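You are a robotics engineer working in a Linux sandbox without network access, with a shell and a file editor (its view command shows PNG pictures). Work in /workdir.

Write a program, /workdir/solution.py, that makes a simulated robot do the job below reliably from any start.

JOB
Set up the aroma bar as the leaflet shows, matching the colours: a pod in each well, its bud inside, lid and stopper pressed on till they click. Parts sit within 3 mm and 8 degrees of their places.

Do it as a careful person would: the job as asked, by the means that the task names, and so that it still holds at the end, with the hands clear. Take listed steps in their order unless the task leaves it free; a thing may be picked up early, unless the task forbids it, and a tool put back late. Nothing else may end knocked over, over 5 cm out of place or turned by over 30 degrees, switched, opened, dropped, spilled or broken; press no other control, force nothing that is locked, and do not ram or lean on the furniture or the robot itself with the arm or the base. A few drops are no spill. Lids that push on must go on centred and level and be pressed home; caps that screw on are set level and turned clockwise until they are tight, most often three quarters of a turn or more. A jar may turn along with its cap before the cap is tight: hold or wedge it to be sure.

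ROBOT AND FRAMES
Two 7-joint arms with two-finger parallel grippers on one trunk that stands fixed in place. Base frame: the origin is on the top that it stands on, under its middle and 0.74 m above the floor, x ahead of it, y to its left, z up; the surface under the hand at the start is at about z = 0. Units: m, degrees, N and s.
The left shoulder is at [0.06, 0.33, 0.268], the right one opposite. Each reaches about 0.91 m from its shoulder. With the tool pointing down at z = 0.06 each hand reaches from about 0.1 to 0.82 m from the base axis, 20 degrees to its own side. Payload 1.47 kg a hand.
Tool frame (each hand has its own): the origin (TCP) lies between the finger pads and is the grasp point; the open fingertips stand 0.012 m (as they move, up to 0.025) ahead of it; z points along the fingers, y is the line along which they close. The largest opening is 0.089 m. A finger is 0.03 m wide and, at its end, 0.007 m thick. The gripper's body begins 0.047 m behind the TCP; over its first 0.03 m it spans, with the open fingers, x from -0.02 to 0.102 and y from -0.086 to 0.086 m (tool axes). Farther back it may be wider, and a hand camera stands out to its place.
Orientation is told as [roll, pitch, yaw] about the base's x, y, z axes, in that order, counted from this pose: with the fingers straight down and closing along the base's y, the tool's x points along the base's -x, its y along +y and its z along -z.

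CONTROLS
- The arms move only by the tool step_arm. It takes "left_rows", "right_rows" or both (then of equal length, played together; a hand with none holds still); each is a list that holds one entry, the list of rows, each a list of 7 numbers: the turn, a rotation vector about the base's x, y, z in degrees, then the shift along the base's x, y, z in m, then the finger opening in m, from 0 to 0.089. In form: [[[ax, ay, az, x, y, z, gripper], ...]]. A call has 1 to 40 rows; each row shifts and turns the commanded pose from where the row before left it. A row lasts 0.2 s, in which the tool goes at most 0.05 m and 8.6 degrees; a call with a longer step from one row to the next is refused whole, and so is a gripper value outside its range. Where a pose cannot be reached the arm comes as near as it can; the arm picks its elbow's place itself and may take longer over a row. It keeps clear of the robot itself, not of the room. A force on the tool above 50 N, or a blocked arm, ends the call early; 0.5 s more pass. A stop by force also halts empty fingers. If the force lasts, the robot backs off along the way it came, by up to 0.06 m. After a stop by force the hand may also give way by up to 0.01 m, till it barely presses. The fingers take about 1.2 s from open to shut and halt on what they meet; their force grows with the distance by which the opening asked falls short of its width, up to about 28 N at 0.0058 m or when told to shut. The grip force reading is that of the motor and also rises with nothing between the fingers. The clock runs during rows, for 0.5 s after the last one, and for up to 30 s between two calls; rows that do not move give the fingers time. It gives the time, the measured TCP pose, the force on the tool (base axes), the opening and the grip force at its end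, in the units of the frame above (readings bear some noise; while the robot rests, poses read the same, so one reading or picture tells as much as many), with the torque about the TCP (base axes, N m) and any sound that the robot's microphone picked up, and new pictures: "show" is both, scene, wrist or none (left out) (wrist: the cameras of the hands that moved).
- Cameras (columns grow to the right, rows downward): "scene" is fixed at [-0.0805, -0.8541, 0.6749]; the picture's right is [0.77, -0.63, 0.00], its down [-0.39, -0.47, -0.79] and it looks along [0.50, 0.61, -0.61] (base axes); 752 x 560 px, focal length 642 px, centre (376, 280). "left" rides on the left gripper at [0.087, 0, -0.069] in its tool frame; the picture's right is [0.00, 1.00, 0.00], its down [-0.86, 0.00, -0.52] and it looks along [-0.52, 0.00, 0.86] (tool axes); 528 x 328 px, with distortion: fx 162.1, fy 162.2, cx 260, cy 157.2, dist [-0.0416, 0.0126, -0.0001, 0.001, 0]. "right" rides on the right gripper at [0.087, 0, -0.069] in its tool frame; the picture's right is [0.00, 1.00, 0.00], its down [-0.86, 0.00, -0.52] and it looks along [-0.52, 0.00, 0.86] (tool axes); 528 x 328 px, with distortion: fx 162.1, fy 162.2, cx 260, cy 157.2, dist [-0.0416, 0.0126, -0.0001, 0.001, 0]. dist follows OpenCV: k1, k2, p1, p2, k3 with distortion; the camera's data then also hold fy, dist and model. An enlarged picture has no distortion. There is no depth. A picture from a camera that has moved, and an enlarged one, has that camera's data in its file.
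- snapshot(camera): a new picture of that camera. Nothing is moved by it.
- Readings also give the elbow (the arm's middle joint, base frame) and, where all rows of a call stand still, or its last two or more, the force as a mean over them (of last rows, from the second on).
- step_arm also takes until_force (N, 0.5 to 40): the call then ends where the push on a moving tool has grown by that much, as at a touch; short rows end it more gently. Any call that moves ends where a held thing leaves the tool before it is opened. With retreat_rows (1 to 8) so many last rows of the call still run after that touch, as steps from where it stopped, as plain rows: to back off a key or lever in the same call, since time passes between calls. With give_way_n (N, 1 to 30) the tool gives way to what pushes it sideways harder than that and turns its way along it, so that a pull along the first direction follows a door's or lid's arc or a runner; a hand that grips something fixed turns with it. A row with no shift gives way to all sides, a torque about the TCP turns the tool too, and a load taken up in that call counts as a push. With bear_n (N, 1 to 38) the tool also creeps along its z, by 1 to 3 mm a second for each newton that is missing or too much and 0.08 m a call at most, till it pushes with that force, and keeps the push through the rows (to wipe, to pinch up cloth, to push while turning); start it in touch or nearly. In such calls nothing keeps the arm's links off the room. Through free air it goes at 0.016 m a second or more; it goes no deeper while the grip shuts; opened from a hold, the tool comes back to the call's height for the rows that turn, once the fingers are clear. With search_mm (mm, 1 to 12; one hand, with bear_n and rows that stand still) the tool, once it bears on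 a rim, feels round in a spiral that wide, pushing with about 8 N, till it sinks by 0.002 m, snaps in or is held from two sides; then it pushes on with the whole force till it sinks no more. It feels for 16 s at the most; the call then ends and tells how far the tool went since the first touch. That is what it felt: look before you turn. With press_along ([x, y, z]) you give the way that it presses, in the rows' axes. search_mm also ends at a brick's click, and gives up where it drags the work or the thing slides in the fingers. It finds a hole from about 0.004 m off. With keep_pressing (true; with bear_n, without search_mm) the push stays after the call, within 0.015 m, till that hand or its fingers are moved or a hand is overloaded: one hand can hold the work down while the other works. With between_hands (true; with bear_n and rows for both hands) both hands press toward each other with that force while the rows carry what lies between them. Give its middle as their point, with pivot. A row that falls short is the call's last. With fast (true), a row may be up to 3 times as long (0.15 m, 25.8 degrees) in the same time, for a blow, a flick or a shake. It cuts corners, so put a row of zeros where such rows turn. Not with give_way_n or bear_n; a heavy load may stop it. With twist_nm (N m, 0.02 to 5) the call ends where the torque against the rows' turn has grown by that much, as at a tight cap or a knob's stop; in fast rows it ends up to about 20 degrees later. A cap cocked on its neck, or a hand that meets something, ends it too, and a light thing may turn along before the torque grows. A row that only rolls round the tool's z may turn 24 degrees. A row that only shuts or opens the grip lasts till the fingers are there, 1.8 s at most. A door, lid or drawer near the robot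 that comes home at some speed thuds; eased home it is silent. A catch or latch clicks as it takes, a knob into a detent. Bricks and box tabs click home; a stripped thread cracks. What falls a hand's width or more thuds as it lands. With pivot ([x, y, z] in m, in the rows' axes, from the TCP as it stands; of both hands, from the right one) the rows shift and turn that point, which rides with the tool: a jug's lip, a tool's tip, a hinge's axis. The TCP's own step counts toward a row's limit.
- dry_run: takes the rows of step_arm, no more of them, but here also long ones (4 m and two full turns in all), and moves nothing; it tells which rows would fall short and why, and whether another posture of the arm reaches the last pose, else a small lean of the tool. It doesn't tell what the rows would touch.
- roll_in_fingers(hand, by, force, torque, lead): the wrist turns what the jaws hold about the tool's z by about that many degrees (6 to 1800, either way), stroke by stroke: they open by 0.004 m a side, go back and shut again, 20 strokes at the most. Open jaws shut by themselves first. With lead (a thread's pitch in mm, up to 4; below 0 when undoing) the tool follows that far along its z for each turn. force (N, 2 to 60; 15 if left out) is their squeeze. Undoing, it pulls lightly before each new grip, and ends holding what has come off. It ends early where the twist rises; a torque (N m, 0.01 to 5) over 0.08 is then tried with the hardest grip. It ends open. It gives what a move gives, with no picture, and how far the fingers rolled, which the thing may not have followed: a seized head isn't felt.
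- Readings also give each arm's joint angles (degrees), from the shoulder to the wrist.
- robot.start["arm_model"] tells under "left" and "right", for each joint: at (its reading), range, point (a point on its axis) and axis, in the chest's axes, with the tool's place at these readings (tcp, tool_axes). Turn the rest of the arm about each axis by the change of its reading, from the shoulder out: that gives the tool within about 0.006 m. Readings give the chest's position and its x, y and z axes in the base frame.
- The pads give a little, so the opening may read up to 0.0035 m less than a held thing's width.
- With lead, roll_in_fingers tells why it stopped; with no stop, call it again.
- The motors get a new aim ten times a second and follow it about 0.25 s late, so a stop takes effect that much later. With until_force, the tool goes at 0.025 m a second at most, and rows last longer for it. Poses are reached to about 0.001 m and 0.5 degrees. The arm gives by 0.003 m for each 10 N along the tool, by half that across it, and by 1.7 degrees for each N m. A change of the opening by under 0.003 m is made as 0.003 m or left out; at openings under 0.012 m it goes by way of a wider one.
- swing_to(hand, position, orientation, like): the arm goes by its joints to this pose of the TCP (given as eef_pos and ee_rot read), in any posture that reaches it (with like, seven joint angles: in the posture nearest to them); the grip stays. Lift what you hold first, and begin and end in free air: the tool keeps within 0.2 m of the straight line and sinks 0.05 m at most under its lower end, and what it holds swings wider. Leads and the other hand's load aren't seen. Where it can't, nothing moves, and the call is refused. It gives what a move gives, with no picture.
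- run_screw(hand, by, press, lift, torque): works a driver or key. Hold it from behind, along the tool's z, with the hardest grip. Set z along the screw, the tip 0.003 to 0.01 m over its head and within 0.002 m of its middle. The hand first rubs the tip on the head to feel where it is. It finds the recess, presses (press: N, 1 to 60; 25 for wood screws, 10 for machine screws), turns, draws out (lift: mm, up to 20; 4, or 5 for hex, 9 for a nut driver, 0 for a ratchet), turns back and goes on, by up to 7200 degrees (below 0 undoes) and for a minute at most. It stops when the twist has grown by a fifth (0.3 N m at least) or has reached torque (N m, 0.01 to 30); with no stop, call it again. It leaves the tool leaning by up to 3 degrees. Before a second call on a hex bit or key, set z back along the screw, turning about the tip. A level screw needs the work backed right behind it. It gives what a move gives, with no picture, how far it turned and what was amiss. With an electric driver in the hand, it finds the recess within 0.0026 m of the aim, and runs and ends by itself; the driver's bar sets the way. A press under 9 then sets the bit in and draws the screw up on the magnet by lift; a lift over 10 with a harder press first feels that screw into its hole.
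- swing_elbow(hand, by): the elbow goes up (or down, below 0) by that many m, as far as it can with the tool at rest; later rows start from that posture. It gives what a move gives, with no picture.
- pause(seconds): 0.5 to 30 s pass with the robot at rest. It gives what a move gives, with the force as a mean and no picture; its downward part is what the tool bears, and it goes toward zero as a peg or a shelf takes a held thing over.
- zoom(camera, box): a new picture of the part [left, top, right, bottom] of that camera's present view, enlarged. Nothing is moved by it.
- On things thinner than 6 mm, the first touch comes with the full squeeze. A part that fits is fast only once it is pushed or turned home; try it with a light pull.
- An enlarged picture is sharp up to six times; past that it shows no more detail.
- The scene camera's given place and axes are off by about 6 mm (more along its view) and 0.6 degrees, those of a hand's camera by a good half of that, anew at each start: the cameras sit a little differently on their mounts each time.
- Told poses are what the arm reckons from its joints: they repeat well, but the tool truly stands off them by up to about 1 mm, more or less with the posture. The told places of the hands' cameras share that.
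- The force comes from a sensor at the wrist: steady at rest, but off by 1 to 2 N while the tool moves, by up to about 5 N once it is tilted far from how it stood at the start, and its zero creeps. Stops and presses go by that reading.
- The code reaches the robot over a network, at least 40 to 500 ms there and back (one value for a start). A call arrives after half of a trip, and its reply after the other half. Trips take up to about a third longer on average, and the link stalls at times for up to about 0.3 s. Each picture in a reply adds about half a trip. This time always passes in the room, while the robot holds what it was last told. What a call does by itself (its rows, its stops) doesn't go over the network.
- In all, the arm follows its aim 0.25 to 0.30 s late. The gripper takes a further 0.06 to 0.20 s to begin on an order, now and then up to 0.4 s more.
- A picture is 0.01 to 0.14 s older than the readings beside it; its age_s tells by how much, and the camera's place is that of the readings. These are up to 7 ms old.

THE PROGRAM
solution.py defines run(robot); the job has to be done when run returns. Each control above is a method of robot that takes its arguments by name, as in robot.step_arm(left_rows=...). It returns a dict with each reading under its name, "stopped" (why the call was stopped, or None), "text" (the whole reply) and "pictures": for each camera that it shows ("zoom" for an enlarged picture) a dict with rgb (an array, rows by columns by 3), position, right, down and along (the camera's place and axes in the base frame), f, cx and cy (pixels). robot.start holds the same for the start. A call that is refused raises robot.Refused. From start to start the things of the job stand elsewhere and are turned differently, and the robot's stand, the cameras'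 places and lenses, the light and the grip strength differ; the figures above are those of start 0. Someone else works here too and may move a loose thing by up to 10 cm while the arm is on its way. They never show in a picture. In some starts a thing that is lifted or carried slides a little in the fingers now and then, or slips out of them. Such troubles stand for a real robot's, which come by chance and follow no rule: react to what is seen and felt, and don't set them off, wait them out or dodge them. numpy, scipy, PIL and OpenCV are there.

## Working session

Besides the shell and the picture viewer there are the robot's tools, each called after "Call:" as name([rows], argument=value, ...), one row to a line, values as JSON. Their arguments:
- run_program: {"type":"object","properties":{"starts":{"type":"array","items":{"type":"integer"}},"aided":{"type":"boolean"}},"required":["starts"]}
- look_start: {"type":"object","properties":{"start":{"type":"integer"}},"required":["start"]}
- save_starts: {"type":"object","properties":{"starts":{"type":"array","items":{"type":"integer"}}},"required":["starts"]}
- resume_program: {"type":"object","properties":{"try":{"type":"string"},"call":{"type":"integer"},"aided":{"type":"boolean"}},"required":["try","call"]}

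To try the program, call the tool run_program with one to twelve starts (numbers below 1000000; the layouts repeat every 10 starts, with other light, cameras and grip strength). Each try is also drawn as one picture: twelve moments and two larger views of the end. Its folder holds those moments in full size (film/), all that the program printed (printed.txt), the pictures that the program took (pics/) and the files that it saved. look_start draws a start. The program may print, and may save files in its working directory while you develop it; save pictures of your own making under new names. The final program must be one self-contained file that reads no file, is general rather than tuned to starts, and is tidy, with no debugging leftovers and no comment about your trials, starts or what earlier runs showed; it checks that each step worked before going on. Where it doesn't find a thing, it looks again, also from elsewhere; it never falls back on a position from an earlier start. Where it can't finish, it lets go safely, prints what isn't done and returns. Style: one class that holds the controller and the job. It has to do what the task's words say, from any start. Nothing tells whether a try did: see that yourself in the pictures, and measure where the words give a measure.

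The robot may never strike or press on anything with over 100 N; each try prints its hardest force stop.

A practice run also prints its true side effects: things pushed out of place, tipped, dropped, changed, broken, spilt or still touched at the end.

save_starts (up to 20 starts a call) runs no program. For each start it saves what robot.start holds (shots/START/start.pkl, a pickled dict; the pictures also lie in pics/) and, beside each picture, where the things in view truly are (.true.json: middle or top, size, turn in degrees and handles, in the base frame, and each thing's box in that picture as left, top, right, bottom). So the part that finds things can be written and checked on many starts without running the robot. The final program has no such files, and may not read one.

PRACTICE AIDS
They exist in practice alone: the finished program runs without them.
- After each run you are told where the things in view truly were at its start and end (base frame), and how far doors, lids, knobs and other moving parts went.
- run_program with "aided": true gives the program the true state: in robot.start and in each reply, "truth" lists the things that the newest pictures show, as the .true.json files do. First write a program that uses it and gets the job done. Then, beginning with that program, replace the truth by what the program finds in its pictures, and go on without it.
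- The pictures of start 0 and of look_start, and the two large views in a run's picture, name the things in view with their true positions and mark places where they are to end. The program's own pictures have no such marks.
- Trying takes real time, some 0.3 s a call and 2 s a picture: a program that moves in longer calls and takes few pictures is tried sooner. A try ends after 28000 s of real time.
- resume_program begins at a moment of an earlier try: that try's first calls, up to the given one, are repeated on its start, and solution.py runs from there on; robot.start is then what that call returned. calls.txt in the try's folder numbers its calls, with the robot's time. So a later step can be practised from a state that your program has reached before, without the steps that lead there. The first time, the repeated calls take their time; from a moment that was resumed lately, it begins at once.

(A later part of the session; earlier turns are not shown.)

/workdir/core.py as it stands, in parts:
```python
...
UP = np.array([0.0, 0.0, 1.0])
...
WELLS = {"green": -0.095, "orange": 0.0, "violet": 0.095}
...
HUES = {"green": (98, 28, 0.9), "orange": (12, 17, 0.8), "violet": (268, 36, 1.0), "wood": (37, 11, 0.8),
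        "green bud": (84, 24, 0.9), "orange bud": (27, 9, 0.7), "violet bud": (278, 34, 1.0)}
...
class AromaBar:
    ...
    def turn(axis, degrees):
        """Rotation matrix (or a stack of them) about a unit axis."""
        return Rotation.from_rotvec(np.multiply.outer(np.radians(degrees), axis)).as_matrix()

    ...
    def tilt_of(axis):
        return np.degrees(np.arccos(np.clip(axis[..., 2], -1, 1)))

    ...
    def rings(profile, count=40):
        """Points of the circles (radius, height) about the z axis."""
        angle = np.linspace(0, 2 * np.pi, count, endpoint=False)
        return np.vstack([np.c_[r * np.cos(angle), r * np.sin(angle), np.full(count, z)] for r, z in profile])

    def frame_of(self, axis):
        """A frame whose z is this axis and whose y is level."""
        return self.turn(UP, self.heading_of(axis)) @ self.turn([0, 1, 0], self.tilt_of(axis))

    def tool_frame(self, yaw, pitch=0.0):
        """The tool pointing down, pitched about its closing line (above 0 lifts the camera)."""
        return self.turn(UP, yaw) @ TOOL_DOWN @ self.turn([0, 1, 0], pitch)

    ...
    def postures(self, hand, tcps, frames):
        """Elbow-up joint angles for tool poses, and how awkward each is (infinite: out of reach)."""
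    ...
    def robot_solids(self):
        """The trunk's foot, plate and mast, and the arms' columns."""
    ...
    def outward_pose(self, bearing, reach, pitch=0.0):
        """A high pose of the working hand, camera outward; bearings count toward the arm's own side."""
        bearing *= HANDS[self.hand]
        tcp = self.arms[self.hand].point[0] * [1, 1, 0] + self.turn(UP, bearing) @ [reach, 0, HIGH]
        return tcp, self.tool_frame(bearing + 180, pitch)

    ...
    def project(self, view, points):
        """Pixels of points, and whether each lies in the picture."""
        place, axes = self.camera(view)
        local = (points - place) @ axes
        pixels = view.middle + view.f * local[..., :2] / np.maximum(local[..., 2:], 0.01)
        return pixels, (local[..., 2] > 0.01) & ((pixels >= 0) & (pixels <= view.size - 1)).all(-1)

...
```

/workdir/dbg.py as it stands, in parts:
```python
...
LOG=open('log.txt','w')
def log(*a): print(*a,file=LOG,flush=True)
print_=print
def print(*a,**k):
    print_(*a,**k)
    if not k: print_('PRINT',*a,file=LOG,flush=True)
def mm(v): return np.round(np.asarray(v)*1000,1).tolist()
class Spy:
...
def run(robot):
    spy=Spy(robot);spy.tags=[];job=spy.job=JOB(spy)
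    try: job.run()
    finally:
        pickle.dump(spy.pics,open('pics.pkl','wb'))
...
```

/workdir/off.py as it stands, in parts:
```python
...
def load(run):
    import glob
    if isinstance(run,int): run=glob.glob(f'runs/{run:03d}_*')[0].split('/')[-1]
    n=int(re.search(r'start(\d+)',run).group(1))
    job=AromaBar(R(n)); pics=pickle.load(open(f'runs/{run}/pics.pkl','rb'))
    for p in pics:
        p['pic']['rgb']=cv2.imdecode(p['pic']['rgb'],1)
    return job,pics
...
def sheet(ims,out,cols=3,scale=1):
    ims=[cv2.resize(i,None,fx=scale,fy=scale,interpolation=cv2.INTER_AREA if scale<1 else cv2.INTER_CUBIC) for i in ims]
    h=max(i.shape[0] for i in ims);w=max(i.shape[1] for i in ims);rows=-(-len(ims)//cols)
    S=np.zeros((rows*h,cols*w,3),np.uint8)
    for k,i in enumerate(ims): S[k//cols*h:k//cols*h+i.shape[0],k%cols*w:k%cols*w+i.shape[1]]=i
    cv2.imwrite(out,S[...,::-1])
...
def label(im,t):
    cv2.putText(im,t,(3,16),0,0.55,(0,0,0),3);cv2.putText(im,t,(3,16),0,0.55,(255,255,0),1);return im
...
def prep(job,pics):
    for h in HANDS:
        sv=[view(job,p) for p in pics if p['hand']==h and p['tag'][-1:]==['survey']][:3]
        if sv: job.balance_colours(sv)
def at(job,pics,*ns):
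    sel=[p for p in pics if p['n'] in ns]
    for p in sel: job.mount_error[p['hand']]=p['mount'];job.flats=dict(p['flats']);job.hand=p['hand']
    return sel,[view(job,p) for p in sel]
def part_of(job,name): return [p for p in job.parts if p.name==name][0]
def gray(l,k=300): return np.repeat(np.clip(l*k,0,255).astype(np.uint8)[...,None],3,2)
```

Call:
run_program(starts=[9,0,1,48], aided=true)

```text
start 9: the program crashed; ended at 692 s after 568 calls; force stops 0; side effects: none; picture: runs/017_start9/film.png
truly, at the start (base frame, m): aroma plinth middle [0.348, -0.217, 0.014], turned -34.0 degrees; aroma pod middle [0.123, -0.058, 0.024], turned -156.0 degrees; sample bud middle [0.443, -0.096, 0.014], turned 26.0 degrees; aroma pod middle [0.305, 0.099, 0.024], turned -133.0 degrees; sample bud middle [0.375, -0.004, 0.014], turned 38.0 degrees; aroma pod middle [0.188, 0.042, 0.024], turned -47.0 degrees; sample bud middle [0.409, -0.05, 0.014], turned 50.0 degrees; pod lid middle [0.74, -0.398, 0.007], turned -9.0 degrees; pod stopper middle [0.515, -0.404, 0.011], turned 151.0 degrees; pod lid middle [0.538, -0.318, 0.007], turned -45.0 degrees; pod stopper middle [0.446, -0.411, 0.011], turned -101.0 degrees; pod lid middle [0.638, -0.335, 0.007], turned -159.0 degrees; pod stopper middle [0.499, -0.207, 0.011], turned 160.0 degrees; leaflet middle [0.583, 0.052, 0.133], turned -47.0 degrees; sample dish middle [0.409, -0.05, 0.006], turned -54.0 degrees; stopper block middle [0.545, -0.184, 0.008], turned -45.0 degrees
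truly, at the end (base frame, m): aroma plinth middle [0.348, -0.217, 0.014], turned -34.0 degrees; aroma pod middle [0.277, -0.153, 0.042], turned 144.0 degrees; sample bud middle [0.28, -0.155, 0.044], turned -35.0 degrees; aroma pod middle [0.356, -0.207, 0.042], turned -152.0 degrees; sample bud middle [0.358, -0.207, 0.044], turned -34.0 degrees; aroma pod middle [0.434, -0.261, 0.042], turned -92.0 degrees; sample bud middle [0.434, -0.261, 0.044], turned -31.0 degrees; pod lid middle [0.277, -0.153, 0.067], turned -48.0 degrees; pod stopper middle [0.277, -0.153, 0.078], turned 152.0 degrees; pod lid middle [0.356, -0.207, 0.067], turned -45.0 degrees; pod stopper middle [0.356, -0.207, 0.078], turned -86.0 degrees; pod lid middle [0.434, -0.261, 0.067], turned -114.0 degrees; pod stopper middle [0.434, -0.261, 0.079], turned 145.0 degrees; stopper block middle [0.545, -0.184, 0.008], turned -45.0 degrees; sample dish middle [0.409, -0.05, 0.006], turned -54.0 degrees; leaflet middle [0.583, 0.052, 0.133], turned -47.0 degrees
The green lid: no hand can get hold of it.
The green lid: no hand can get hold of it.
The green lid: no hand can get hold of it.
The violet stopper: the plinth is not where it was.
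The violet stopper: the plinth is not where it was.
The violet stopper: the plinth is not where it was.
Traceback (most recent call last):
  File "solution.py", line 1350, in install
    if not self.locate(part):
           ~~~~~~~~~~~^^^^^^
  File "solution.py", line 1426, in g
    try: return fn(s,*a,**k)
                ~~^^^^^^^^^^
  File "solution.py", line 1453, in locate
    r=super().locate(p,*a,**k);s.L('locate',p.name,s.cmp(p,p.pose));return r
  File "solution.py", line 1009, in locate
    if self.track_plinth() > 0.004:
       ~~~~~~~~~~~~~~~~~^^
  File "solution.py", line 1426, in g
    try: return fn(s,*a,**k)
                ~~^^^^^^^^^^
  File "solution.py", line 1450, in track_plinth
    def track_plinth(s,*a,**k): return super().track_plinth(*a,**k)
                                       ~~~~~~~~~~~~~~~~~~~~^^^^^^^^
  File "solution.py", line 744, in track_plinth
    raise RuntimeError("the plinth is not where it was")
RuntimeError: the plinth is not where it was

During handling of the above exception, another exception occurred:

Traceback (most recent call last):
  File "solution.py", line 1494, in run
    try: job.run()
         ~~~~~~~^^
  File "solution.py", line 1384, in run
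    self.install(part)
    ~~~~~~~~~~~~^^^^^^
  File "solution.py", line 1426, in g
    try: return fn(s,*a,**k)
                ~~^^^^^^^^^^
  File "solution.py", line 1491, in install
    t=time.process_time();r=super().install(p);s.L('INSTALLED' if p.placed else 'FAILED',p.name,'cpu %.1f'%(time.process_time()-t));return r
                            ~~~~~~~~~~~~~~~^^^
  File "solution.py", line 1363, in install
    self.empty_hand()
    ~~~~~~~~~~~~~~~^^
  File "solution.py", line 1486, in empty_hand
    if s.nbad>s.maxbad or s.robot.n>1500: raise SystemError('too many troubles')
                                          ^^^^^^^^^^^^^^^^^^^^^^^^^^^^^^^^^^^^^^
SystemError: too many troubles

start 0: the program ran to its end; ended at 1163 s after 796 calls; force stops 0; side effects: none; picture: runs/017_start0/film.png
truly, at the start (base frame, m): aroma plinth middle [0.259, -0.128, 0.014], turned -50.0 degrees; sample bud middle [0.463, -0.154, 0.014], turned -7.0 degrees; aroma pod middle [0.579, 0.163, 0.024], turned 42.0 degrees; sample bud middle [0.457, -0.04, 0.014], turned 5.0 degrees; aroma pod middle [0.483, 0.161, 0.024], turned 82.0 degrees; sample bud middle [0.46, -0.097, 0.014], turned 17.0 degrees; pod lid middle [0.259, -0.542, 0.007], turned 14.0 degrees; pod stopper middle [0.28, -0.424, 0.011], turned 68.0 degrees; pod lid middle [0.322, -0.348, 0.007], turned 71.0 degrees; pod stopper middle [0.483, -0.553, 0.011], turned 145.0 degrees; pod lid middle [0.449, -0.453, 0.007], turned -104.0 degrees; pod stopper middle [0.446, -0.234, 0.011], turned 177.0 degrees; stopper block middle [0.455, -0.315, 0.008], turned -90.0 degrees; leaflet middle [0.641, -0.158, 0.133], turned -93.0 degrees; sample dish middle [0.459, -0.097, 0.006], turned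 -87.0 degrees; flower tin middle [0.69, 0.21, 0.023], turned -118.0 degrees
truly, at the end (base frame, m): aroma plinth middle [0.259, -0.127, 0.014], turned -50.0 degrees; sample bud middle [0.215, -0.043, 0.044], turned -58.0 degrees; aroma pod middle [0.269, -0.119, 0.042], turned 117.0 degrees; sample bud middle [0.267, -0.118, 0.044], turned -48.0 degrees; aroma pod middle [0.33, -0.192, 0.042], turned 130.0 degrees; sample bud middle [0.329, -0.192, 0.052], turned 180.0 degrees; pod stopper middle [0.208, -0.046, 0.078], turned 98.0 degrees; pod lid middle [0.269, -0.119, 0.067], turned 86.0 degrees; pod stopper middle [0.269, -0.119, 0.078], turned -80.0 degrees; pod lid middle [0.33, -0.192, 0.07], turned -89.0 degrees; pod stopper middle [0.34, -0.46, 0.01], turned 143.0 degrees; scrap tray middle [0.4, 0.81, 0.011], turned -90.0 degrees
Not done: violet stopper.

start 1: the program crashed; ended at 502 s after 319 calls; force stops 0; side effects: aroma bud green is still touched; picture: runs/017_start1/film.png
truly, at the start (base frame, m): aroma plinth middle [0.269, 0.285, 0.014], turned 42.0 degrees; aroma pod middle [0.729, 0.257, 0.024], turned -127.0 degrees; sample bud middle [0.444, 0.147, 0.014], turned -55.0 degrees; aroma pod middle [0.665, 0.399, 0.024], turned -102.0 degrees; sample bud middle [0.525, 0.227, 0.014], turned -43.0 degrees; aroma pod middle [0.438, 0.281, 0.024], turned -45.0 degrees; sample bud middle [0.485, 0.187, 0.014], turned -31.0 degrees; pod lid middle [0.194, 0.043, 0.007], turned -59.0 degrees; pod stopper middle [0.328, 0.127, 0.011], turned 152.0 degrees; pod lid middle [0.069, -0.116, 0.007], turned 71.0 degrees; pod stopper middle [0.122, 0.141, 0.011], turned 10.0 degrees; pod lid middle [0.193, -0.167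, 0.007], turned 165.0 degrees; pod stopper middle [0.235, 0.107, 0.011], turned 66.0 degrees; leaflet middle [0.563, 0.004, 0.133], turned -136.0 degrees; stopper block middle [0.311, 0.021, 0.008], turned -135.0 degrees; sample dish middle [0.484, 0.187, 0.006], turned -135.0 degrees
truly, at the end (base frame, m): aroma plinth middle [0.269, 0.285, 0.014], turned 42.0 degrees; aroma pod middle [0.191, 0.229, 0.042], turned 128.0 degrees; sample bud middle [0.361, 0.2, 0.089], turned -38.0 degrees; aroma pod middle [0.261, 0.293, 0.042], turned 168.0 degrees; sample bud middle [0.525, 0.227, 0.014], turned -43.0 degrees; aroma pod middle [0.332, 0.357, 0.042], turned -45.0 degrees; sample bud middle [0.485, 0.187, 0.014], turned -31.0 degrees; pod lid middle [0.194, 0.043, 0.007], turned -59.0 degrees; pod stopper middle [0.328, 0.127, 0.011], turned 152.0 degrees; pod lid middle [0.069, -0.116, 0.007], turned 71.0 degrees; pod stopper middle [0.122, 0.141, 0.011], turned 10.0 degrees; pod lid middle [0.193, -0.167, 0.007], turned 165.0 degrees; pod stopper middle [0.235, 0.107, 0.011], turned 66.0 degrees; sample dish middle [0.484, 0.187, 0.006], turned -135.0 degrees; stopper block middle [0.311, 0.021, 0.008], turned -135.0 degrees; leaflet middle [0.563, 0.004, 0.133], turned -136.0 degrees
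 green bud: it found no way there; nothing moved.
The green bud: it found no way there; nothing moved.
The green bud: it found no way there; nothing moved.
The green bud: it found no way there; nothing moved.
The green bud: it found no way there; nothing moved.
Traceback (most recent call last):
  File "solution.py", line 1351, in install
    self.bring(part)
    ~~~~~~~~~~^^^^^^
  File "solution.py", line 1337, in bring
    self.set_in_place(part)
    ~~~~~~~~~~~~~~~~~^^^^^^
  File "solution.py", line 1289, in set_in_place
    target = self.carry_to_seat(part) + offset
             ~~~~~~~~~~~~~~~~~~^^^^^^
  File "solution.py", line 1279, in carry_to_seat
    self.travel(hover, frame)
    ~~~~~~~~~~~^^^^^^^^^^^^^^
  File "solution.py", line 450, in travel
    self.swing(*stop)
    ~~~~~~~~~~^^^^^^^
  File "solution.py", line 367, in swing
    reply = self.robot.swing_to(hand=self.hand, position=tcp.tolist(),
  File "solution.py", line 1410, in f
    try: r=getattr(s._r,name)(**k)
           ~~~~~~~~~~~~~~~~~~^^^^^
Refused: it found no way there; nothing moved

During handling of the above exception, another exception occurred:

Traceback (most recent call last):
  File "solution.py", line 1494, in run
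    try: job.run()
         ~~~~~~~^^
  File "solution.py", line 1384, in run
    self.install(part)
    ~~~~~~~~~~~~^^^^^^
  File "solution.py", line 1426, in g
    try: return fn(s,*a,**k)
                ~~^^^^^^^^^^
  File "solution.py", line 1491, in install
    t=time.process_time();r=super().install(p);s.L('INSTALLED' if p.placed else 'FAILED',p.name,'cpu %.1f'%(time.process_time()-t));return r
                            ~~~~~~~~~~~~~~~^^^
  File "solution.py", line 1363, in install
    self.empty_hand()
    ~~~~~~~~~~~~~~~^^
  File "solution.py", line 1486, in empty_hand
    if s.nbad>s.maxbad or s.robot.n>1500: raise SystemError('too many troubles')
                                          ^^^^^^^^^^^^^^^^^^^^^^^^^^^^^^^^^^^^^^
SystemError: too many troubles

start 48: the program crashed; ended at 664 s after 372 calls; force stops 0; side effects: none; picture: runs/017_start48/film.png
truly, at the start (base frame, m): aroma plinth middle [0.253, -0.114, 0.014], turned -54.0 degrees; aroma pod middle [0.092, 0.039, 0.024], turned -36.0 degrees; sample bud middle [0.317, 0.035, 0.014], turned 33.0 degrees; aroma pod middle [0.331, 0.277, 0.024], turned 97.0 degrees; sample bud middle [0.239, 0.118, 0.014], turned 45.0 degrees; aroma pod middle [0.097, 0.199, 0.024], turned 148.0 degrees; sample bud middle [0.278, 0.077, 0.014], turned 57.0 degrees; pod lid middle [0.536, -0.396, 0.007], turned 159.0 degrees; pod stopper middle [0.409, -0.011, 0.011], turned 71.0 degrees; pod lid middle [0.43, -0.252, 0.007], turned -35.0 degrees; pod stopper middle [0.498, -0.299, 0.011], turned -12.0 degrees; pod lid middle [0.604, -0.283, 0.007], turned 139.0 degrees; pod stopper middle [0.328, -0.393, 0.011], turned 162.0 degrees; leaflet middle [0.534, 0.062, 0.133],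 turned -43.0 degrees; stopper block middle [0.474, -0.113, 0.008], turned -45.0 degrees; sample dish middle [0.277, 0.076, 0.006], turned -47.0 degrees
truly, at the end (base frame, m): aroma plinth middle [0.253, -0.114, 0.014], turned -54.0 degrees; aroma pod middle [0.092, 0.039, 0.024], turned -36.0 degrees; sample bud middle [0.317, 0.035, 0.014], turned 33.0 degrees; aroma pod middle [0.331, 0.277, 0.024], turned 97.0 degrees; sample bud middle [0.239, 0.118, 0.014], turned 45.0 degrees; aroma pod middle [0.097, 0.199, 0.024], turned 148.0 degrees; sample bud middle [0.278, 0.077, 0.014], turned 57.0 degrees; pod lid middle [0.536, -0.396, 0.007], turned 159.0 degrees; pod stopper middle [0.409, -0.011, 0.011], turned 71.0 degrees; pod lid middle [0.43, -0.252, 0.007], turned -35.0 degrees; pod stopper middle [0.498, -0.299, 0.011], turned -12.0 degrees; pod lid middle [0.604, -0.283, 0.007], turned 139.0 degrees; pod stopper middle [0.328, -0.393, 0.011], turned 162.0 degrees; flower tin middle [0.184, 0.481, 0.023], turned -80.0 degrees
The green pod: it was not found.
The green pod: it was not found.
The green pod: it was not found.
The green pod: it was not found.
The green pod: it was not found.
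The green pod: it was not found.
Traceback (most recent call last):
  File "solution.py", line 1350, in install
    if not self.locate(part):
           ~~~~~~~~~~~^^^^^^
  File "solution.py", line 1426, in g
    try: return fn(s,*a,**k)
                ~~^^^^^^^^^^
  File "solution.py", line 1453, in locate
    r=super().locate(p,*a,**k);s.L('locate',p.name,s.cmp(p,p.pose));return r
  File "solution.py", line 1023, in locate
    raise RuntimeError("it was not found")
RuntimeError: it was not found

During handling of the above exception, another exception occurred:

Traceback (most recent call last):
  File "solution.py", line 1494, in run
    try: job.run()
         ~~~~~~~^^
  File "solution.py", line 1384, in run
    self.install(part)
    ~~~~~~~~~~~~^^^^^^
  File "solution.py", line 1426, in g
    try: return fn(s,*a,**k)
                ~~^^^^^^^^^^
  File "solution.py", line 1491, in install
    t=time.process_time();r=super().install(p);s.L('INSTALLED' if p.placed else 'FAILED',p.name,'cpu %.1f'%(time.process_time()-t));return r
                            ~~~~~~~~~~~~~~~^^^
  File "solution.py", line 1363, in install
    self.empty_hand()
    ~~~~~~~~~~~~~~~^^
  File "solution.py", line 1486, in empty_hand
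    if s.nbad>s.maxbad or s.robot.n>1500: raise SystemError('too many troubles')
                                          ^^^^^^^^^^^^^^^^^^^^^^^^^^^^^^^^^^^^^^
SystemError: too many troubles
```

```bash
cd /workdir && python3 - <<'E'
s=open('dbg.py').read()
s=s.replace('''    print_(*a,**k)
    if not k: print_('PRINT',*a,file=LOG,flush=True)''','''    print_('PRINT',*a,file=LOG,flush=True)
    if str(a[0]).startswith(('Not done','The aroma')): print_(*a)''')
s=s.replace('''    try: job.run()
''','''    try: job.run()
    except Exception as x:
        import traceback;log(traceback.format_exc());print_('ABORT',repr(x)[:100])
''')
open('dbg.py','w').write(s)
E
echo 9; grep 'seated\|PRINT\|  grip' runs/017_start9/log.txt | cut -c1-175 | sed 's/\[[0-9]* [0-9]*s\]//' | head -50; grep -B3 -m1 'plinth is not' runs/017_start9/log.txt| cut -c1-175; grep -A8 'locate green lid' runs/017_start9/log.txt | tail -9 | head -3| cut -c1-175
```

```text
9
   grip  green pod was [-0.0, 0.0, 13.9] seen [-0.1, -0.4, 14.2] [ 0.01 -0.   -1.  ] 0.57 ('true', [-0.2, 0.3, 14.2], 0) 0.0555 27.9
   seated green pod True [0.9, 0.3, 0.6] [277.1, -153.9, 42.6] tilt 1 hd 97 sc 0.71 | err [0.1, 0.1, 0.6] true tilt 0 yaw 144.0
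   grip  orange pod was [0.1, 0.0, 13.2] seen [-0.2, -0.1, 13.2] [ 0.02 -0.   -1.  ] 0.61 ('true', [0.2, -0.0, 12.9], 0) 0.0552 28.3
   seated orange pod True [1.0, 0.8, 0.6] [355.1, -207.0, 42.6] tilt 1 hd 87 sc 0.71 | err [0.1, 0.0, 0.6] true tilt 0 yaw -152.0
   grip  violet pod was [-0.6, -0.0, 13.4] seen [-0.8, -0.2, 13.4] [ 0.02  0.   -1.  ] 0.51 ('true', [-0.9, -0.4, 13.4], 0) 0.056 28.3
   seated violet pod True [0.9, -0.6, 0.0] [433.1, -261.9, 42.0] tilt 1 hd 64 sc 0.66 | err [0.1, 0.1, 0.0] true tilt 0 yaw -92.0
   grip  green bud was [-0.6, 0.0, 18.9] seen [-1.0, -0.4, 19.5] [1.   0.   0.09] 0.74 ('true', [0.8, -0.4, 19.6], 0) 0.02 2.2
   seated green bud True 0.3875 ([3.7, -1.9, 1.0], 120, [0.029, 0.059])
   grip  orange bud was [-0.4, 0.0, 19.0] seen [-0.7, 0.8, 19.8] [1.   0.   0.04] 0.7 ('true', [-0.3, 0.1, 19.4], 0) 0.0188 3.1
   seated orange bud True 0.32 ([3.3, 0.4, 1.0], 61, [0.029, 0.059])
   grip  violet bud was [-0.3, -0.0, 18.4] seen [-1.1, 0.0, 19.7] [1.   0.   0.01] 0.76 ('true', [0.7, 0.2, 18.4], 0) 0.0196 3.8
   seated violet bud True 0.2975 ([-5.6, -3.9, 1.0], 60, [0.029, 0.059])
PRINT The green lid: no hand can get hold of it.
PRINT The green lid: no hand can get hold of it.
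PRINT The green lid: no hand can get hold of it.
   grip  green lid was [-0.3, 0.0, 16.6] seen [0.0, 0.1, 17.0] [ 0.03  0.   -1.  ] 0.69 ('true', [-0.2, 0.3, 16.1], 0) 0.0572 28.0
   seated green lid True [-0.0, -0.5, 1.0] [276.5, -154.1, 68.0] tilt 1 hd -26 sc 0.83 | err [0.5, -0.1, -0.0] true tilt 0 yaw -48.0
   seated green lid True [0.3, -0.3, 0.0] [276.7, -153.9, 67.0] tilt 1 hd -25 sc 0.84 | err [0.7, 0.1, 0.0] true tilt 0 yaw -48.0
   grip  orange lid was [0.4, 0.0, 16.3] seen [1.0, -0.3, 16.2] [ 0.02  0.   -1.  ] 0.79 ('true', [0.3, -0.2, 15.9], 0) 0.0576 28.2
   seated orange lid True [0.2, -0.2, 1.2] [354.9, -207.5, 68.2] tilt 1 hd -42 sc 0.83 | err [-0.1, -0.5, 0.2] true tilt 0 yaw -45.0
   seated orange lid True [1.6, 0.0, 0.6] [355.7, -207.4, 67.6] tilt 1 hd -31 sc 0.85 | err [0.7, -0.4, 0.6] true tilt 0 yaw -45.0
   grip  violet lid was [-0.1, -0.0, 16.9] seen [0.4, 0.1, 17.2] [ 0.02 -0.01 -1.  ] 0.77 ('true', [-0.3, -0.3, 16.9], 0) 0.0576 28.1
   seated violet lid True [1.2, 0.3, 1.4] [433.6, -260.8, 68.4] tilt 1 hd -53 sc 0.83 | err [0.6, -0.8, 0.4] true tilt 0 yaw -114.0
   seated violet lid True [0.7, -0.1, -0.3] [433.4, -261.0, 66.7] tilt 1 hd -61 sc 0.83 | err [0.4, 0.0, -0.3] true tilt 0 yaw -114.0
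   grip  green stopper was [-0.5, -0.0, 21.4] seen [-0.6, -0.2, 21.3] [-0.   -0.02 -1.  ] 0.81 ('true', [-0.7, 0.6, 21.1], 0) 0.0196 27.9
   seated green stopper True [0.6, 0.7, 1.5] [276.8, -153.1, 79.0] tilt 1 hd -66 sc 0.82 | err [-0.2, -0.1, -0.0] true tilt 0 yaw 152.0
   seated green stopper True [1.3, 0.9, 0.6] [277.4, -152.9, 78.1] tilt 1 hd -45 sc 0.82 | err [0.4, 0.1, 0.1] true tilt 0 yaw 152.0
   grip  orange stopper was [-0.9, -0.0, 21.7] seen [-0.8, -0.3, 23.0] [-0. -0. -1.] 0.75 ('true', [-0.8, 0.3, 22.0], 0) 0.0192 27.7
   seated orange stopper True [0.9, -0.5, 1.6] [355.4, -208.0, 79.1] tilt 1 hd -97 sc 0.79 | err [0.4, -0.0, 0.1] true tilt 0 yaw -86.0
   seated orange stopper True [1.3, -0.0, 0.2] [356.0, -207.3, 77.7] tilt 0 hd -115 sc 0.80 | err [-0.0, -0.3, -0.3] true tilt 0 yaw -86.0
   grip  violet stopper was [-0.1, 0.0, 21.4] seen [-0.2, -0.2, 21.7] [-0.01  0.   -1.  ] 0.75 ('true', [-0.1, -0.1, 21.0], 0) 0.0192 26.4
PRINT The violet stopper: the plinth is not where it was.
PRINT The violet stopper: the plinth is not where it was.
PRINT The violet stopper: the plinth is not where it was.
[547 679s]   push 7 [0.1, 0.0, 0.0] z 0.1005 False
[555 685s]   plinth [346.4, -217.7] -34.12 [0.39] ([0.348, -0.217, 0.014], -34.0)
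[556 685s]   plinth [341.1, -215.5] -26.5 [0.25] ([0.348, -0.217, 0.014], -34.0)
PRINT The violet stopper: the plinth is not where it was.
[347 458s] locate green lid [276.5, -153.6, 67.0] tilt 0 hd 0 sc 0.00 | err [0.5, 0.4, 0.0] true tilt 0 yaw -48.0
[347 458s] INSTALLED green lid cpu 27.5
[351 462s] locate orange lid [537.8, -318.3, 7.0] tilt 0 hd -67 sc 0.88 | err [-0.2, -0.3, -0.0] true tilt 0 yaw -45.0
```

```bash
cd /workdir && echo 0; grep -A9 'locate violet bud' runs/017_start0/log.txt | cut -c1-170 | head -8;  grep -A22 -m1 'locate violet lid' runs/017_start0/log.txt | grep -v plinth| cut -c1-170; grep -A12 -m1 'locate violet stopper' runs/017_start0/log.txt | cut -c1-170; echo 1;  grep -A6 -m1 'locate green bud' runs/017_start1/log.txt | sed -E 's/([0-9]\.[0-9]{3})[0-9]+/\1/g' | cut -c1-250; echo 48; grep -v 'sv .*\(lid\|bud\|stopper\)' runs/017_start48/log.txt | head -14 | cut -c1-200
```

```text
0
[201 293s] locate violet bud [458.1, -97.0, 14.0] tilt 90 hd 18 sc 0.79 | err [-1.9, -0.0, 0.0] true tilt 0 yaw 17.0
[201 293s]   take right cost 3.2 tilt 0 -> 0 spot [0.0, 0.0, 18.7] goal [329.0, -192.9, 73.5] [30.0, 18.0, 0.0, 131.0, -0.0, 32.0, 13.0]
[212 314s]   held [-0.1, 0.0, 18.5] ('true', [0.8, 0.3, 18.3], 0) cmd 0.0181 0.0181 8.1
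[214 316s]   plinth [258.4, -128.1] -49.78 [0.54] ([0.259, -0.128, 0.014], -50.0)
[215 316s]   grip SLID violet bud was [-0.1, 0.0, 18.5] seen [-0.8, -0.4, 26.2] [ 0.94  0.01 -0.35] 0.58 ('true', [1.4, -0.4, 18.5], 0) 0.0181 7.1
[218 319s]   plinth [259.0, -127.6] -50.11 [0.66] ([0.259, -0.128, 0.014], -50.0)
[219 319s]   grip  violet bud was [-0.8, -0.0, 26.2] seen [-1.1, -0.7, 26.5] [ 0.91 -0.   -0.41] 0.63 ('true', [1.2, 0.4, 19.2], 21) 0.0181 7.6
[229 331s]   plinth [258.6, -127.4] -49.87 [0.82] ([0.259, -0.128, 0.014], -50.0)
[323 447s] locate violet lid [449.9, -453.0, 7.0] tilt 0 hd -51 sc 0.90 | err [0.9, -0.0, 0.0] true tilt 0 yaw -104.0
[323 447s]   take right cost 1.4 tilt 0 -> 0 spot [0.0, 0.0, 16.6] goal [329.2, -192.6, 67.0] [-18.0, 12.0, 0.0, 142.0, -0.0, 26.0, 18.0]
[330 460s]   held [-0.2, 0.0, 16.9] ('true', [-0.4, 0.3, 16.3], 0) cmd 0.046 0.058 27.9
[333 462s]   grip  violet lid was [-0.2, 0.0, 16.9] seen [0.3, 0.3, 16.9] [ 0.02 -0.   -1.  ] 0.67 ('true', [-0.3, 0.1, 16.8], 0) 0.058 28.0
[337 468s]   lower [-0.3, -0.1, 2.6]
[340 471s]   push 7 [0.8, 0.1, -1.2] z 0.0853 False
[348 479s]   seated violet lid True [1.8, -0.6, 2.9] [329.1, -191.9, 69.9] tilt 5 hd -13 sc 0.81 | err [0.1, 0.1, -0.1] true tilt 4 yaw -89.0
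[348 479s] locate violet lid [328.7, -191.7, 67.0] tilt 0 hd 0 sc 0.00 | err [-0.3, 0.3, -3.0] true tilt 4 yaw -89.0
  [357] heard snap [[0.3, -0.1, 0.2], [-1.7, -1.5, 2.4]]
  [357] STOP stopped in row 1 (right hand): the held thing left the tool; the commanded pose is now the measured  [([0.2027, 0.7246, 0.3798], 0.0144, 0.1), ([0.3285, -0.1
  [359] heard pop [[0.1, 0.1, 0.2], [-0.7, -0.4, 1.5]]
  [359] STOP stopped in row 1 (right hand): the held thing left the tool; the commanded pose is now the measured  [([0.2027, 0.7246, 0.3798], 0.0144, 0.0), ([0.3299, -0.1
[360 495s]   push 42 [2.7, 1.9, -1.5] z 0.1008 True
[367 502s]   seated violet lid True [2.1, -0.3, 2.7] [330.3, -192.5, 69.7] tilt 5 hd -16 sc 0.81 | err [0.3, -0.5, -0.3] true tilt 4 yaw -89.0
[367 502s] locate violet lid [327.3, -191.4, 67.0] tilt 0 hd 0 sc 0.00 | err [-2.7, 0.6, -3.0] true tilt 4 yaw -89.0
[367 502s] INSTALLED violet lid cpu 1.4
[371 508s] locate green stopper [279.6, -423.9, 10.5] tilt 0 hd -7 sc 0.95 | err [-0.4, 0.1, -0.5] true tilt 0 yaw 68.0
[371 508s]   take right cost 3.2 tilt 10 -> 10 spot [9.5, 0.0, 22.7] goal [205.8, -46.8, 77.5] [-25.0, -14.0, 0.0, 168.0, 8.0, 35.0, 20.0]
[378 522s]   held [9.6, 0.0, 23.1] ('true', [9.5, -0.1, 23.0], 0) cmd 0.008 0.0192 28.4
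[465 628s] locate violet stopper [445.8, -234.2, 10.5] tilt 180 hd 61 sc 0.95 | err [-0.2, -0.2, -0.5] true tilt 180 yaw 177.0
[465 628s]   take right cost 4.1 tilt 50 -> 25 spot [-5.5, 0.0, 23.7] goal [340.0, -460.0, 11.9] [36.0, 30.0, 0.0, 120.0, -42.0, 71.0, 154.0]
[473 647s]   held [-5.1, 0.0, 23.7] ('true', [-5.6, -0.2, 23.6], 180) cmd 0.008 0.0192 27.2
[477 652s]   grip  violet stopper was [-5.1, 0.0, 23.7] seen [-5.1, -0.0, 24.6] [-0.76 -0.    0.65] 0.76 ('true', [-4.8, -0.3, 23.7], 105) 0.0192 27.9
[480 660s]   lower [0.7, -0.1, -0.0]
[487 669s] locate violet stopper [333.8, -457.4, 10.0] tilt 90 hd 47 sc 0.95 | err [-0.2, -0.4, 0.0] true tilt 90 yaw 136.0
[487 669s]   take right cost 0.9 tilt 0 -> 0 spot [0.5, 0.0, 17.2] goal [340.0, -460.0, 10.0] [-25.0, -5.0, 0.0, 163.0, -0.0, 21.0, 109.0]
[494 684s]   held [0.8, -0.0, 17.3] ('true', [0.3, 0.0, 17.6], 90) cmd 0.008 0.0188 26.3
[496 685s]   grip SLID violet stopper was [0.8, -0.0, 17.3] seen [0.2, 0.5, 19.2] [-1. -0. -0.] 0.83 ('true', [1.1, 0.1, 17.8], 90) 0.0188 26.2
[498 686s]   grip  violet stopper was [0.2, 0.0, 19.2] seen [-0.6, 0.1, 19.6] [-1. -0. -0.] 0.84 ('true', [1.2, -0.0, 17.7], 90) 0.0188 26.0
[501 694s]   lower [0.7, -0.0, -2.1]
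[508 703s] locate violet stopper [340.2, -460.2, 10.0] tilt 90 hd 47 sc 0.95 | err [0.2, -0.2, 0.0] true tilt 90 yaw 136.0
[508 703s]   take right cost 0.7 tilt 0 -> 0 spot [0.5, 0.0, 17.2] goal [340.0, -460.0, 10.0] [-25.0, -3.0, 0.0, 162.0, -0.0, 22.0, 108.0]
1
[163 252s] locate green bud [444.6, 148.0, 14.0] tilt 90 hd -59 sc 0.77 | err [0.6, 1.0, 0.0] true tilt 0 yaw -55.0
[163 252s]   take right cost 2.9 tilt 0 -> 0 spot [0.0, 0.0, 18.7] goal [191.2, 229.2, 73.5] [51.0, 41.0, 0.0, 91.0, -0.0, 47.0, -70.0]
[171 267s]   held [0.1, -0.0, 18.9] ('true', [-1.9, -0.7, 18.5], 0) cmd 0.017 0.019 4.4
REFUSED swing_to {'hand': 'right', 'position': [0.191, 0.229, 0.112], 'orientation': [0.0, 0.0, 42.608], 'like': [76.798, 26.883, 0.0, 100.524, -0.002, 52.588, -145.815]} it found no way there; nothing moved
PRINT The green bud: it found no way there; nothing moved.
[173 268s]   grip  green bud was [0.1, -0.0, 18.9] seen [-0.6, -0.1, 19.6] [-1.   -0.    0.07] 0.77 ('true', [-1.3, -0.6, 18.6], 0) 0.019 4.3
[176 277s]   lower [-0.0, 0.8, -0.1]
48
[48 78s]   plinth [253.4, -114.2] -54.25 [0.96 0.95 0.91 0.92] ([0.253, -0.114, 0.014], -54.0)
[48 78s] calib right [2.0, -2.2, -3.4] [-0.12 -0.17  0.02]
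[48 78s] survey cpu 18.2 {'plinth': [0.253, -0.114, -54.249], 'leaflet': [0.469, -0.011, -42.8], 'block': [0.474, -0.111, 134.4], 'dish': [0.277, 0.079, 133.4]} [[0.19, 0.49], [0.27, 0.43], [0.86, -0.
    sv green pod [89.9, 40.5, 24.0] tilt 0 hd -92 sc 0.67 | err [-2.1, 1.5, -0.0] true tilt 0 yaw -36.0
    sv orange pod [327.9, 279.0, 24.0] tilt 0 hd -6 sc 0.73 | err [-3.1, 2.0, 0.0] true tilt 0 yaw 97.0
    sv violet pod [99.8, 202.1, 24.0] tilt 0 hd -22 sc 0.71 | err [2.8, 3.1, -0.0] true tilt 0 yaw 148.0
[52 96s]   find green pod 2 None
[73 132s]   plinth [253.4, -113.8] -53.88 [0.96 0.95 0.94 0.95] ([0.253, -0.114, 0.014], -54.0)
[73 132s] calib left [0.5, -5.8, 1.5] [-0.11  0.38  0.08]
[80 146s]   find green pod 2 None
[120 206s] survey cpu 16.0 {'plinth': [0.254, -0.115, 306.05], 'leaflet': [0.469, -0.008, -42.85], 'block': [0.475, -0.114, 134.4], 'dish': [0.281, 0.077, 132.35]} [[0.09, 0.04], [0.19, 0.49], [0.27, 
    sv green pod [197.0, -38.5, 52.0] tilt 0 hd -157 sc 0.33 | err [105.0, -77.5, 28.0] true tilt 0 yaw -36.0
    sv orange pod [331.8, 276.7, 24.0] tilt 0 hd -10 sc 0.72 | err [0.8, -0.3, 0.0] true tilt 0 yaw 97.0
    sv violet pod [99.0, 199.7, 24.0] tilt 0 hd -46 sc 0.71 | err [2.0, 0.7, -0.0] true tilt 0 yaw 148.0
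```

```bash
cd /workdir && python3 - <<'E'
from off import *
job,pics=load('017_start48');ims=[label(p['pic']['rgb'].copy(),f"{p['n']} {p['tag'][-1:]}") for p in pics if 49<=p['n']<=80 and 'locate' in p['tag'][-1]]
job,pics=load('017_start0');ims+=[label(p['pic']['rgb'].copy(),f"{p['n']} {p['tag'][-1:]}") for p in pics if p['n'] in (215,226,228,229,364,366)]
sheet(ims,'v/o.png',4,0.7)
prep(job,pics);at(job,pics,487);job.state['left_joint angles']=job.postures('left',*[np.array([x]) for x in (lambda: (setattr(job,'hand','left'),job.outward_pose(70,0.42))[1])()])[0][0];job.hand='right'
part=part_of(job,'violet stopper');part.pose=Record(centre=np.array([0.34,-0.46,0.01]),axis=job.turn(UP,47)[:,0])
for pitch in (35,-35):
  for yaw in (47,227):
    fr=job.turn(job.frame_of(part.pose.axis)[:,1],90)@job.tool_frame(yaw,pitch);j,s=job.postures('right',(part.pose.centre-fr[:,2]*0.02)[None],fr[None])
    print(pitch,yaw,job.tilt_of(-fr[:,2]).round(),j.round(),s)
E
grep -m1 'survey cpu' runs/017_start9/log.txt | cut -c150-; grep -m1 'sv green lid' runs/017_start9/log.txt
```

```text
35 47 125.0 [[  9.  87.   0.  79. -46. 135. 168.]] [0.60209383]
35 227 55.0 [[  2.  27.   0. 130. -37.  73. -17.]] [0.]
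-35 47 55.0 [[  2.  27.   0. 130. -37.  73. 163.]] [0.10294682]
-35 227 125.0 [[  9.  87.   0.  79. -46. 135. -12.]] [0.]
048, 126.65]} [[0.74, -0.4], [0.34, 0.37]]
    sv green lid [251.0, 406.6, 7.0] tilt 0 hd -30 sc 0.36 | err [-287.0, 724.6, 0.0] true tilt 0 yaw -45.0
```

View /workdir/v/o.png

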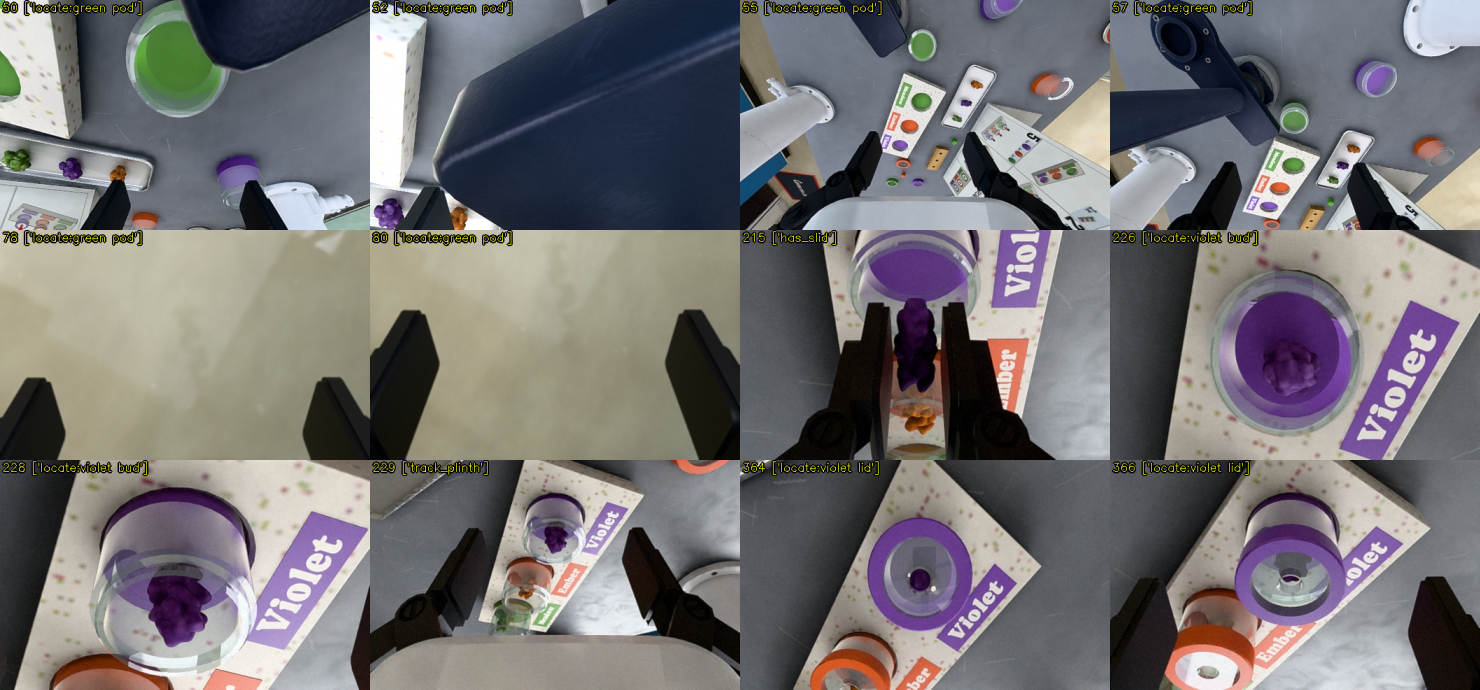

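```bash
cd /workdir && cat > t4.py <<'E'
from off import *
job,pics=load('017_start48');ims=[]
def wire(job,v,im,solids):
    for m,f,h in solids:
        if len(h)==2: loops=[job.rings([(h[0],z)]) for z in np.linspace(-h[1],h[1],2 if h[1]<0.2 else 17)]
        else:
            r=np.array([(-1,-1),(1,-1),(1,1),(-1,1)])*h[:2];loops=[np.c_[r,np.full(4,z)] for z in (-h[2],h[2])]
        for l in loops:
            P=l@f.T+m
            if ((P-v.place)@v.axes[:,2]).min()>0.02: cv2.polylines(im,[np.rint(job.project(v,P)[0]*2).astype(np.int32)],True,(255,255,0),1)
for n in [p['n'] for p in pics if p['tag']==['survey']][0:8:7]+[50,55,57]+[pics[1]['n']]:
    sel,vs=at(job,pics,n);job.mount_error['right']=pics[25]['mount'] if pics[25]['hand']=='right' else [p for p in pics if p['n']==57][0]['mount'];job.mount_error['left']=[p for p in pics if p['n']==80][0]['mount']
    im=cv2.resize(sel[0]['pic']['rgb'],None,fx=2,fy=2,interpolation=cv2.INTER_CUBIC);im=(255*(im/255)**0.6).astype(np.uint8);wire(job,vs[0],im,job.robot_solids())
    c=np.clip(job.project(vs[0],np.array([0.02,0,0.07]))[0]*2,240,[1056-240,656-240]);ims.append(cv2.getRectSubPix(im,(480,480),tuple(map(float,c))))
sheet(ims,'v/o.png',3,1)
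E
python3 t4.py
```

```text
(no output)
```

View /workdir/v/o.png

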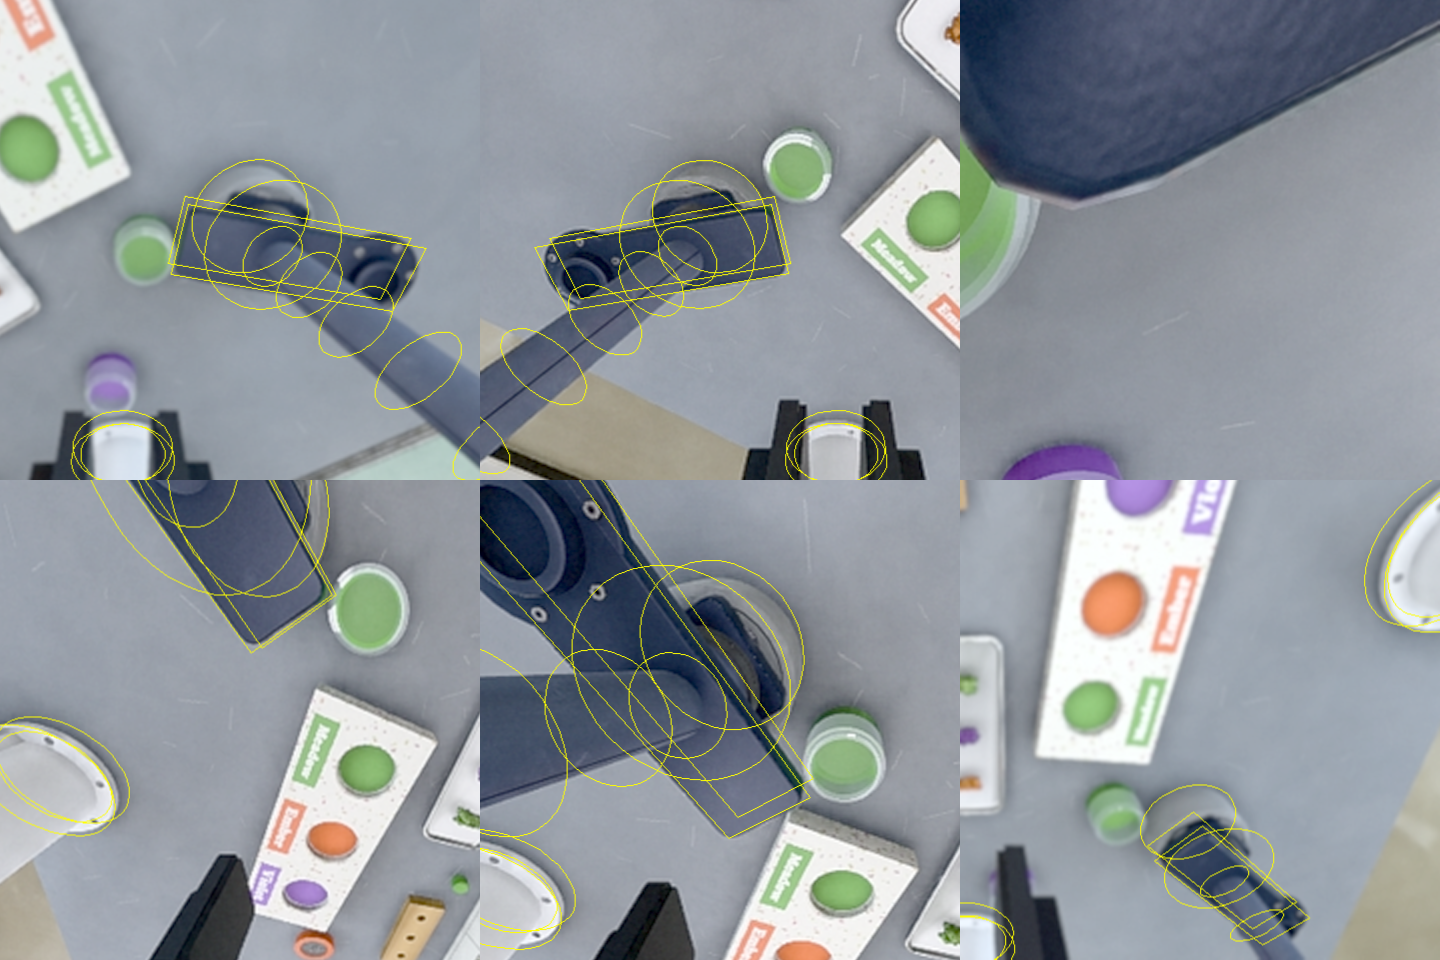

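```bash
cd /workdir && cat > t5.py <<'E'
from off import *
ims=[]
for run in ('017_start9','017_start0'):
    job,pics=load(run);prep(job,pics)
    for col in WELLS:
        part=part_of(job,col+' bud');L=[p for p in pics if p['tag'][-1]=='locate:'+part.name][-2:]
        sel,vs=at(job,pics,*[p['n'] for p in L])
        for v,p in zip(vs,sel):
            h,s,val=cv2.split(cv2.cvtColor(cv2.GaussianBlur(v.rgb*job.gains[v.hand],(0,0),1.5),cv2.COLOR_RGB2HSV))
            d=((h-HUES[col][0]+180)%360-180)*(-1 if col=='green' else 1)
            hm=cv2.applyColorMap(np.clip(d*5+100,0,255).astype(np.uint8),cv2.COLORMAP_JET)[...,::-1]*(s>0.3)[...,None]
            lv=np.log(val+0.03);bp=np.abs(lv-cv2.GaussianBlur(lv,(0,0),4));tex=cv2.medianBlur(np.clip(bp*3000,0,255).astype(np.uint8),21)
            for im in (p['pic']['rgb'],hm.astype(np.uint8),gray(tex*(s>0.3),2.0)): ims.append(im[20:310,120:410])
sheet(ims,'v/o.png',12,0.45)
E
python3 t5.py
```

```text
(no output)
```

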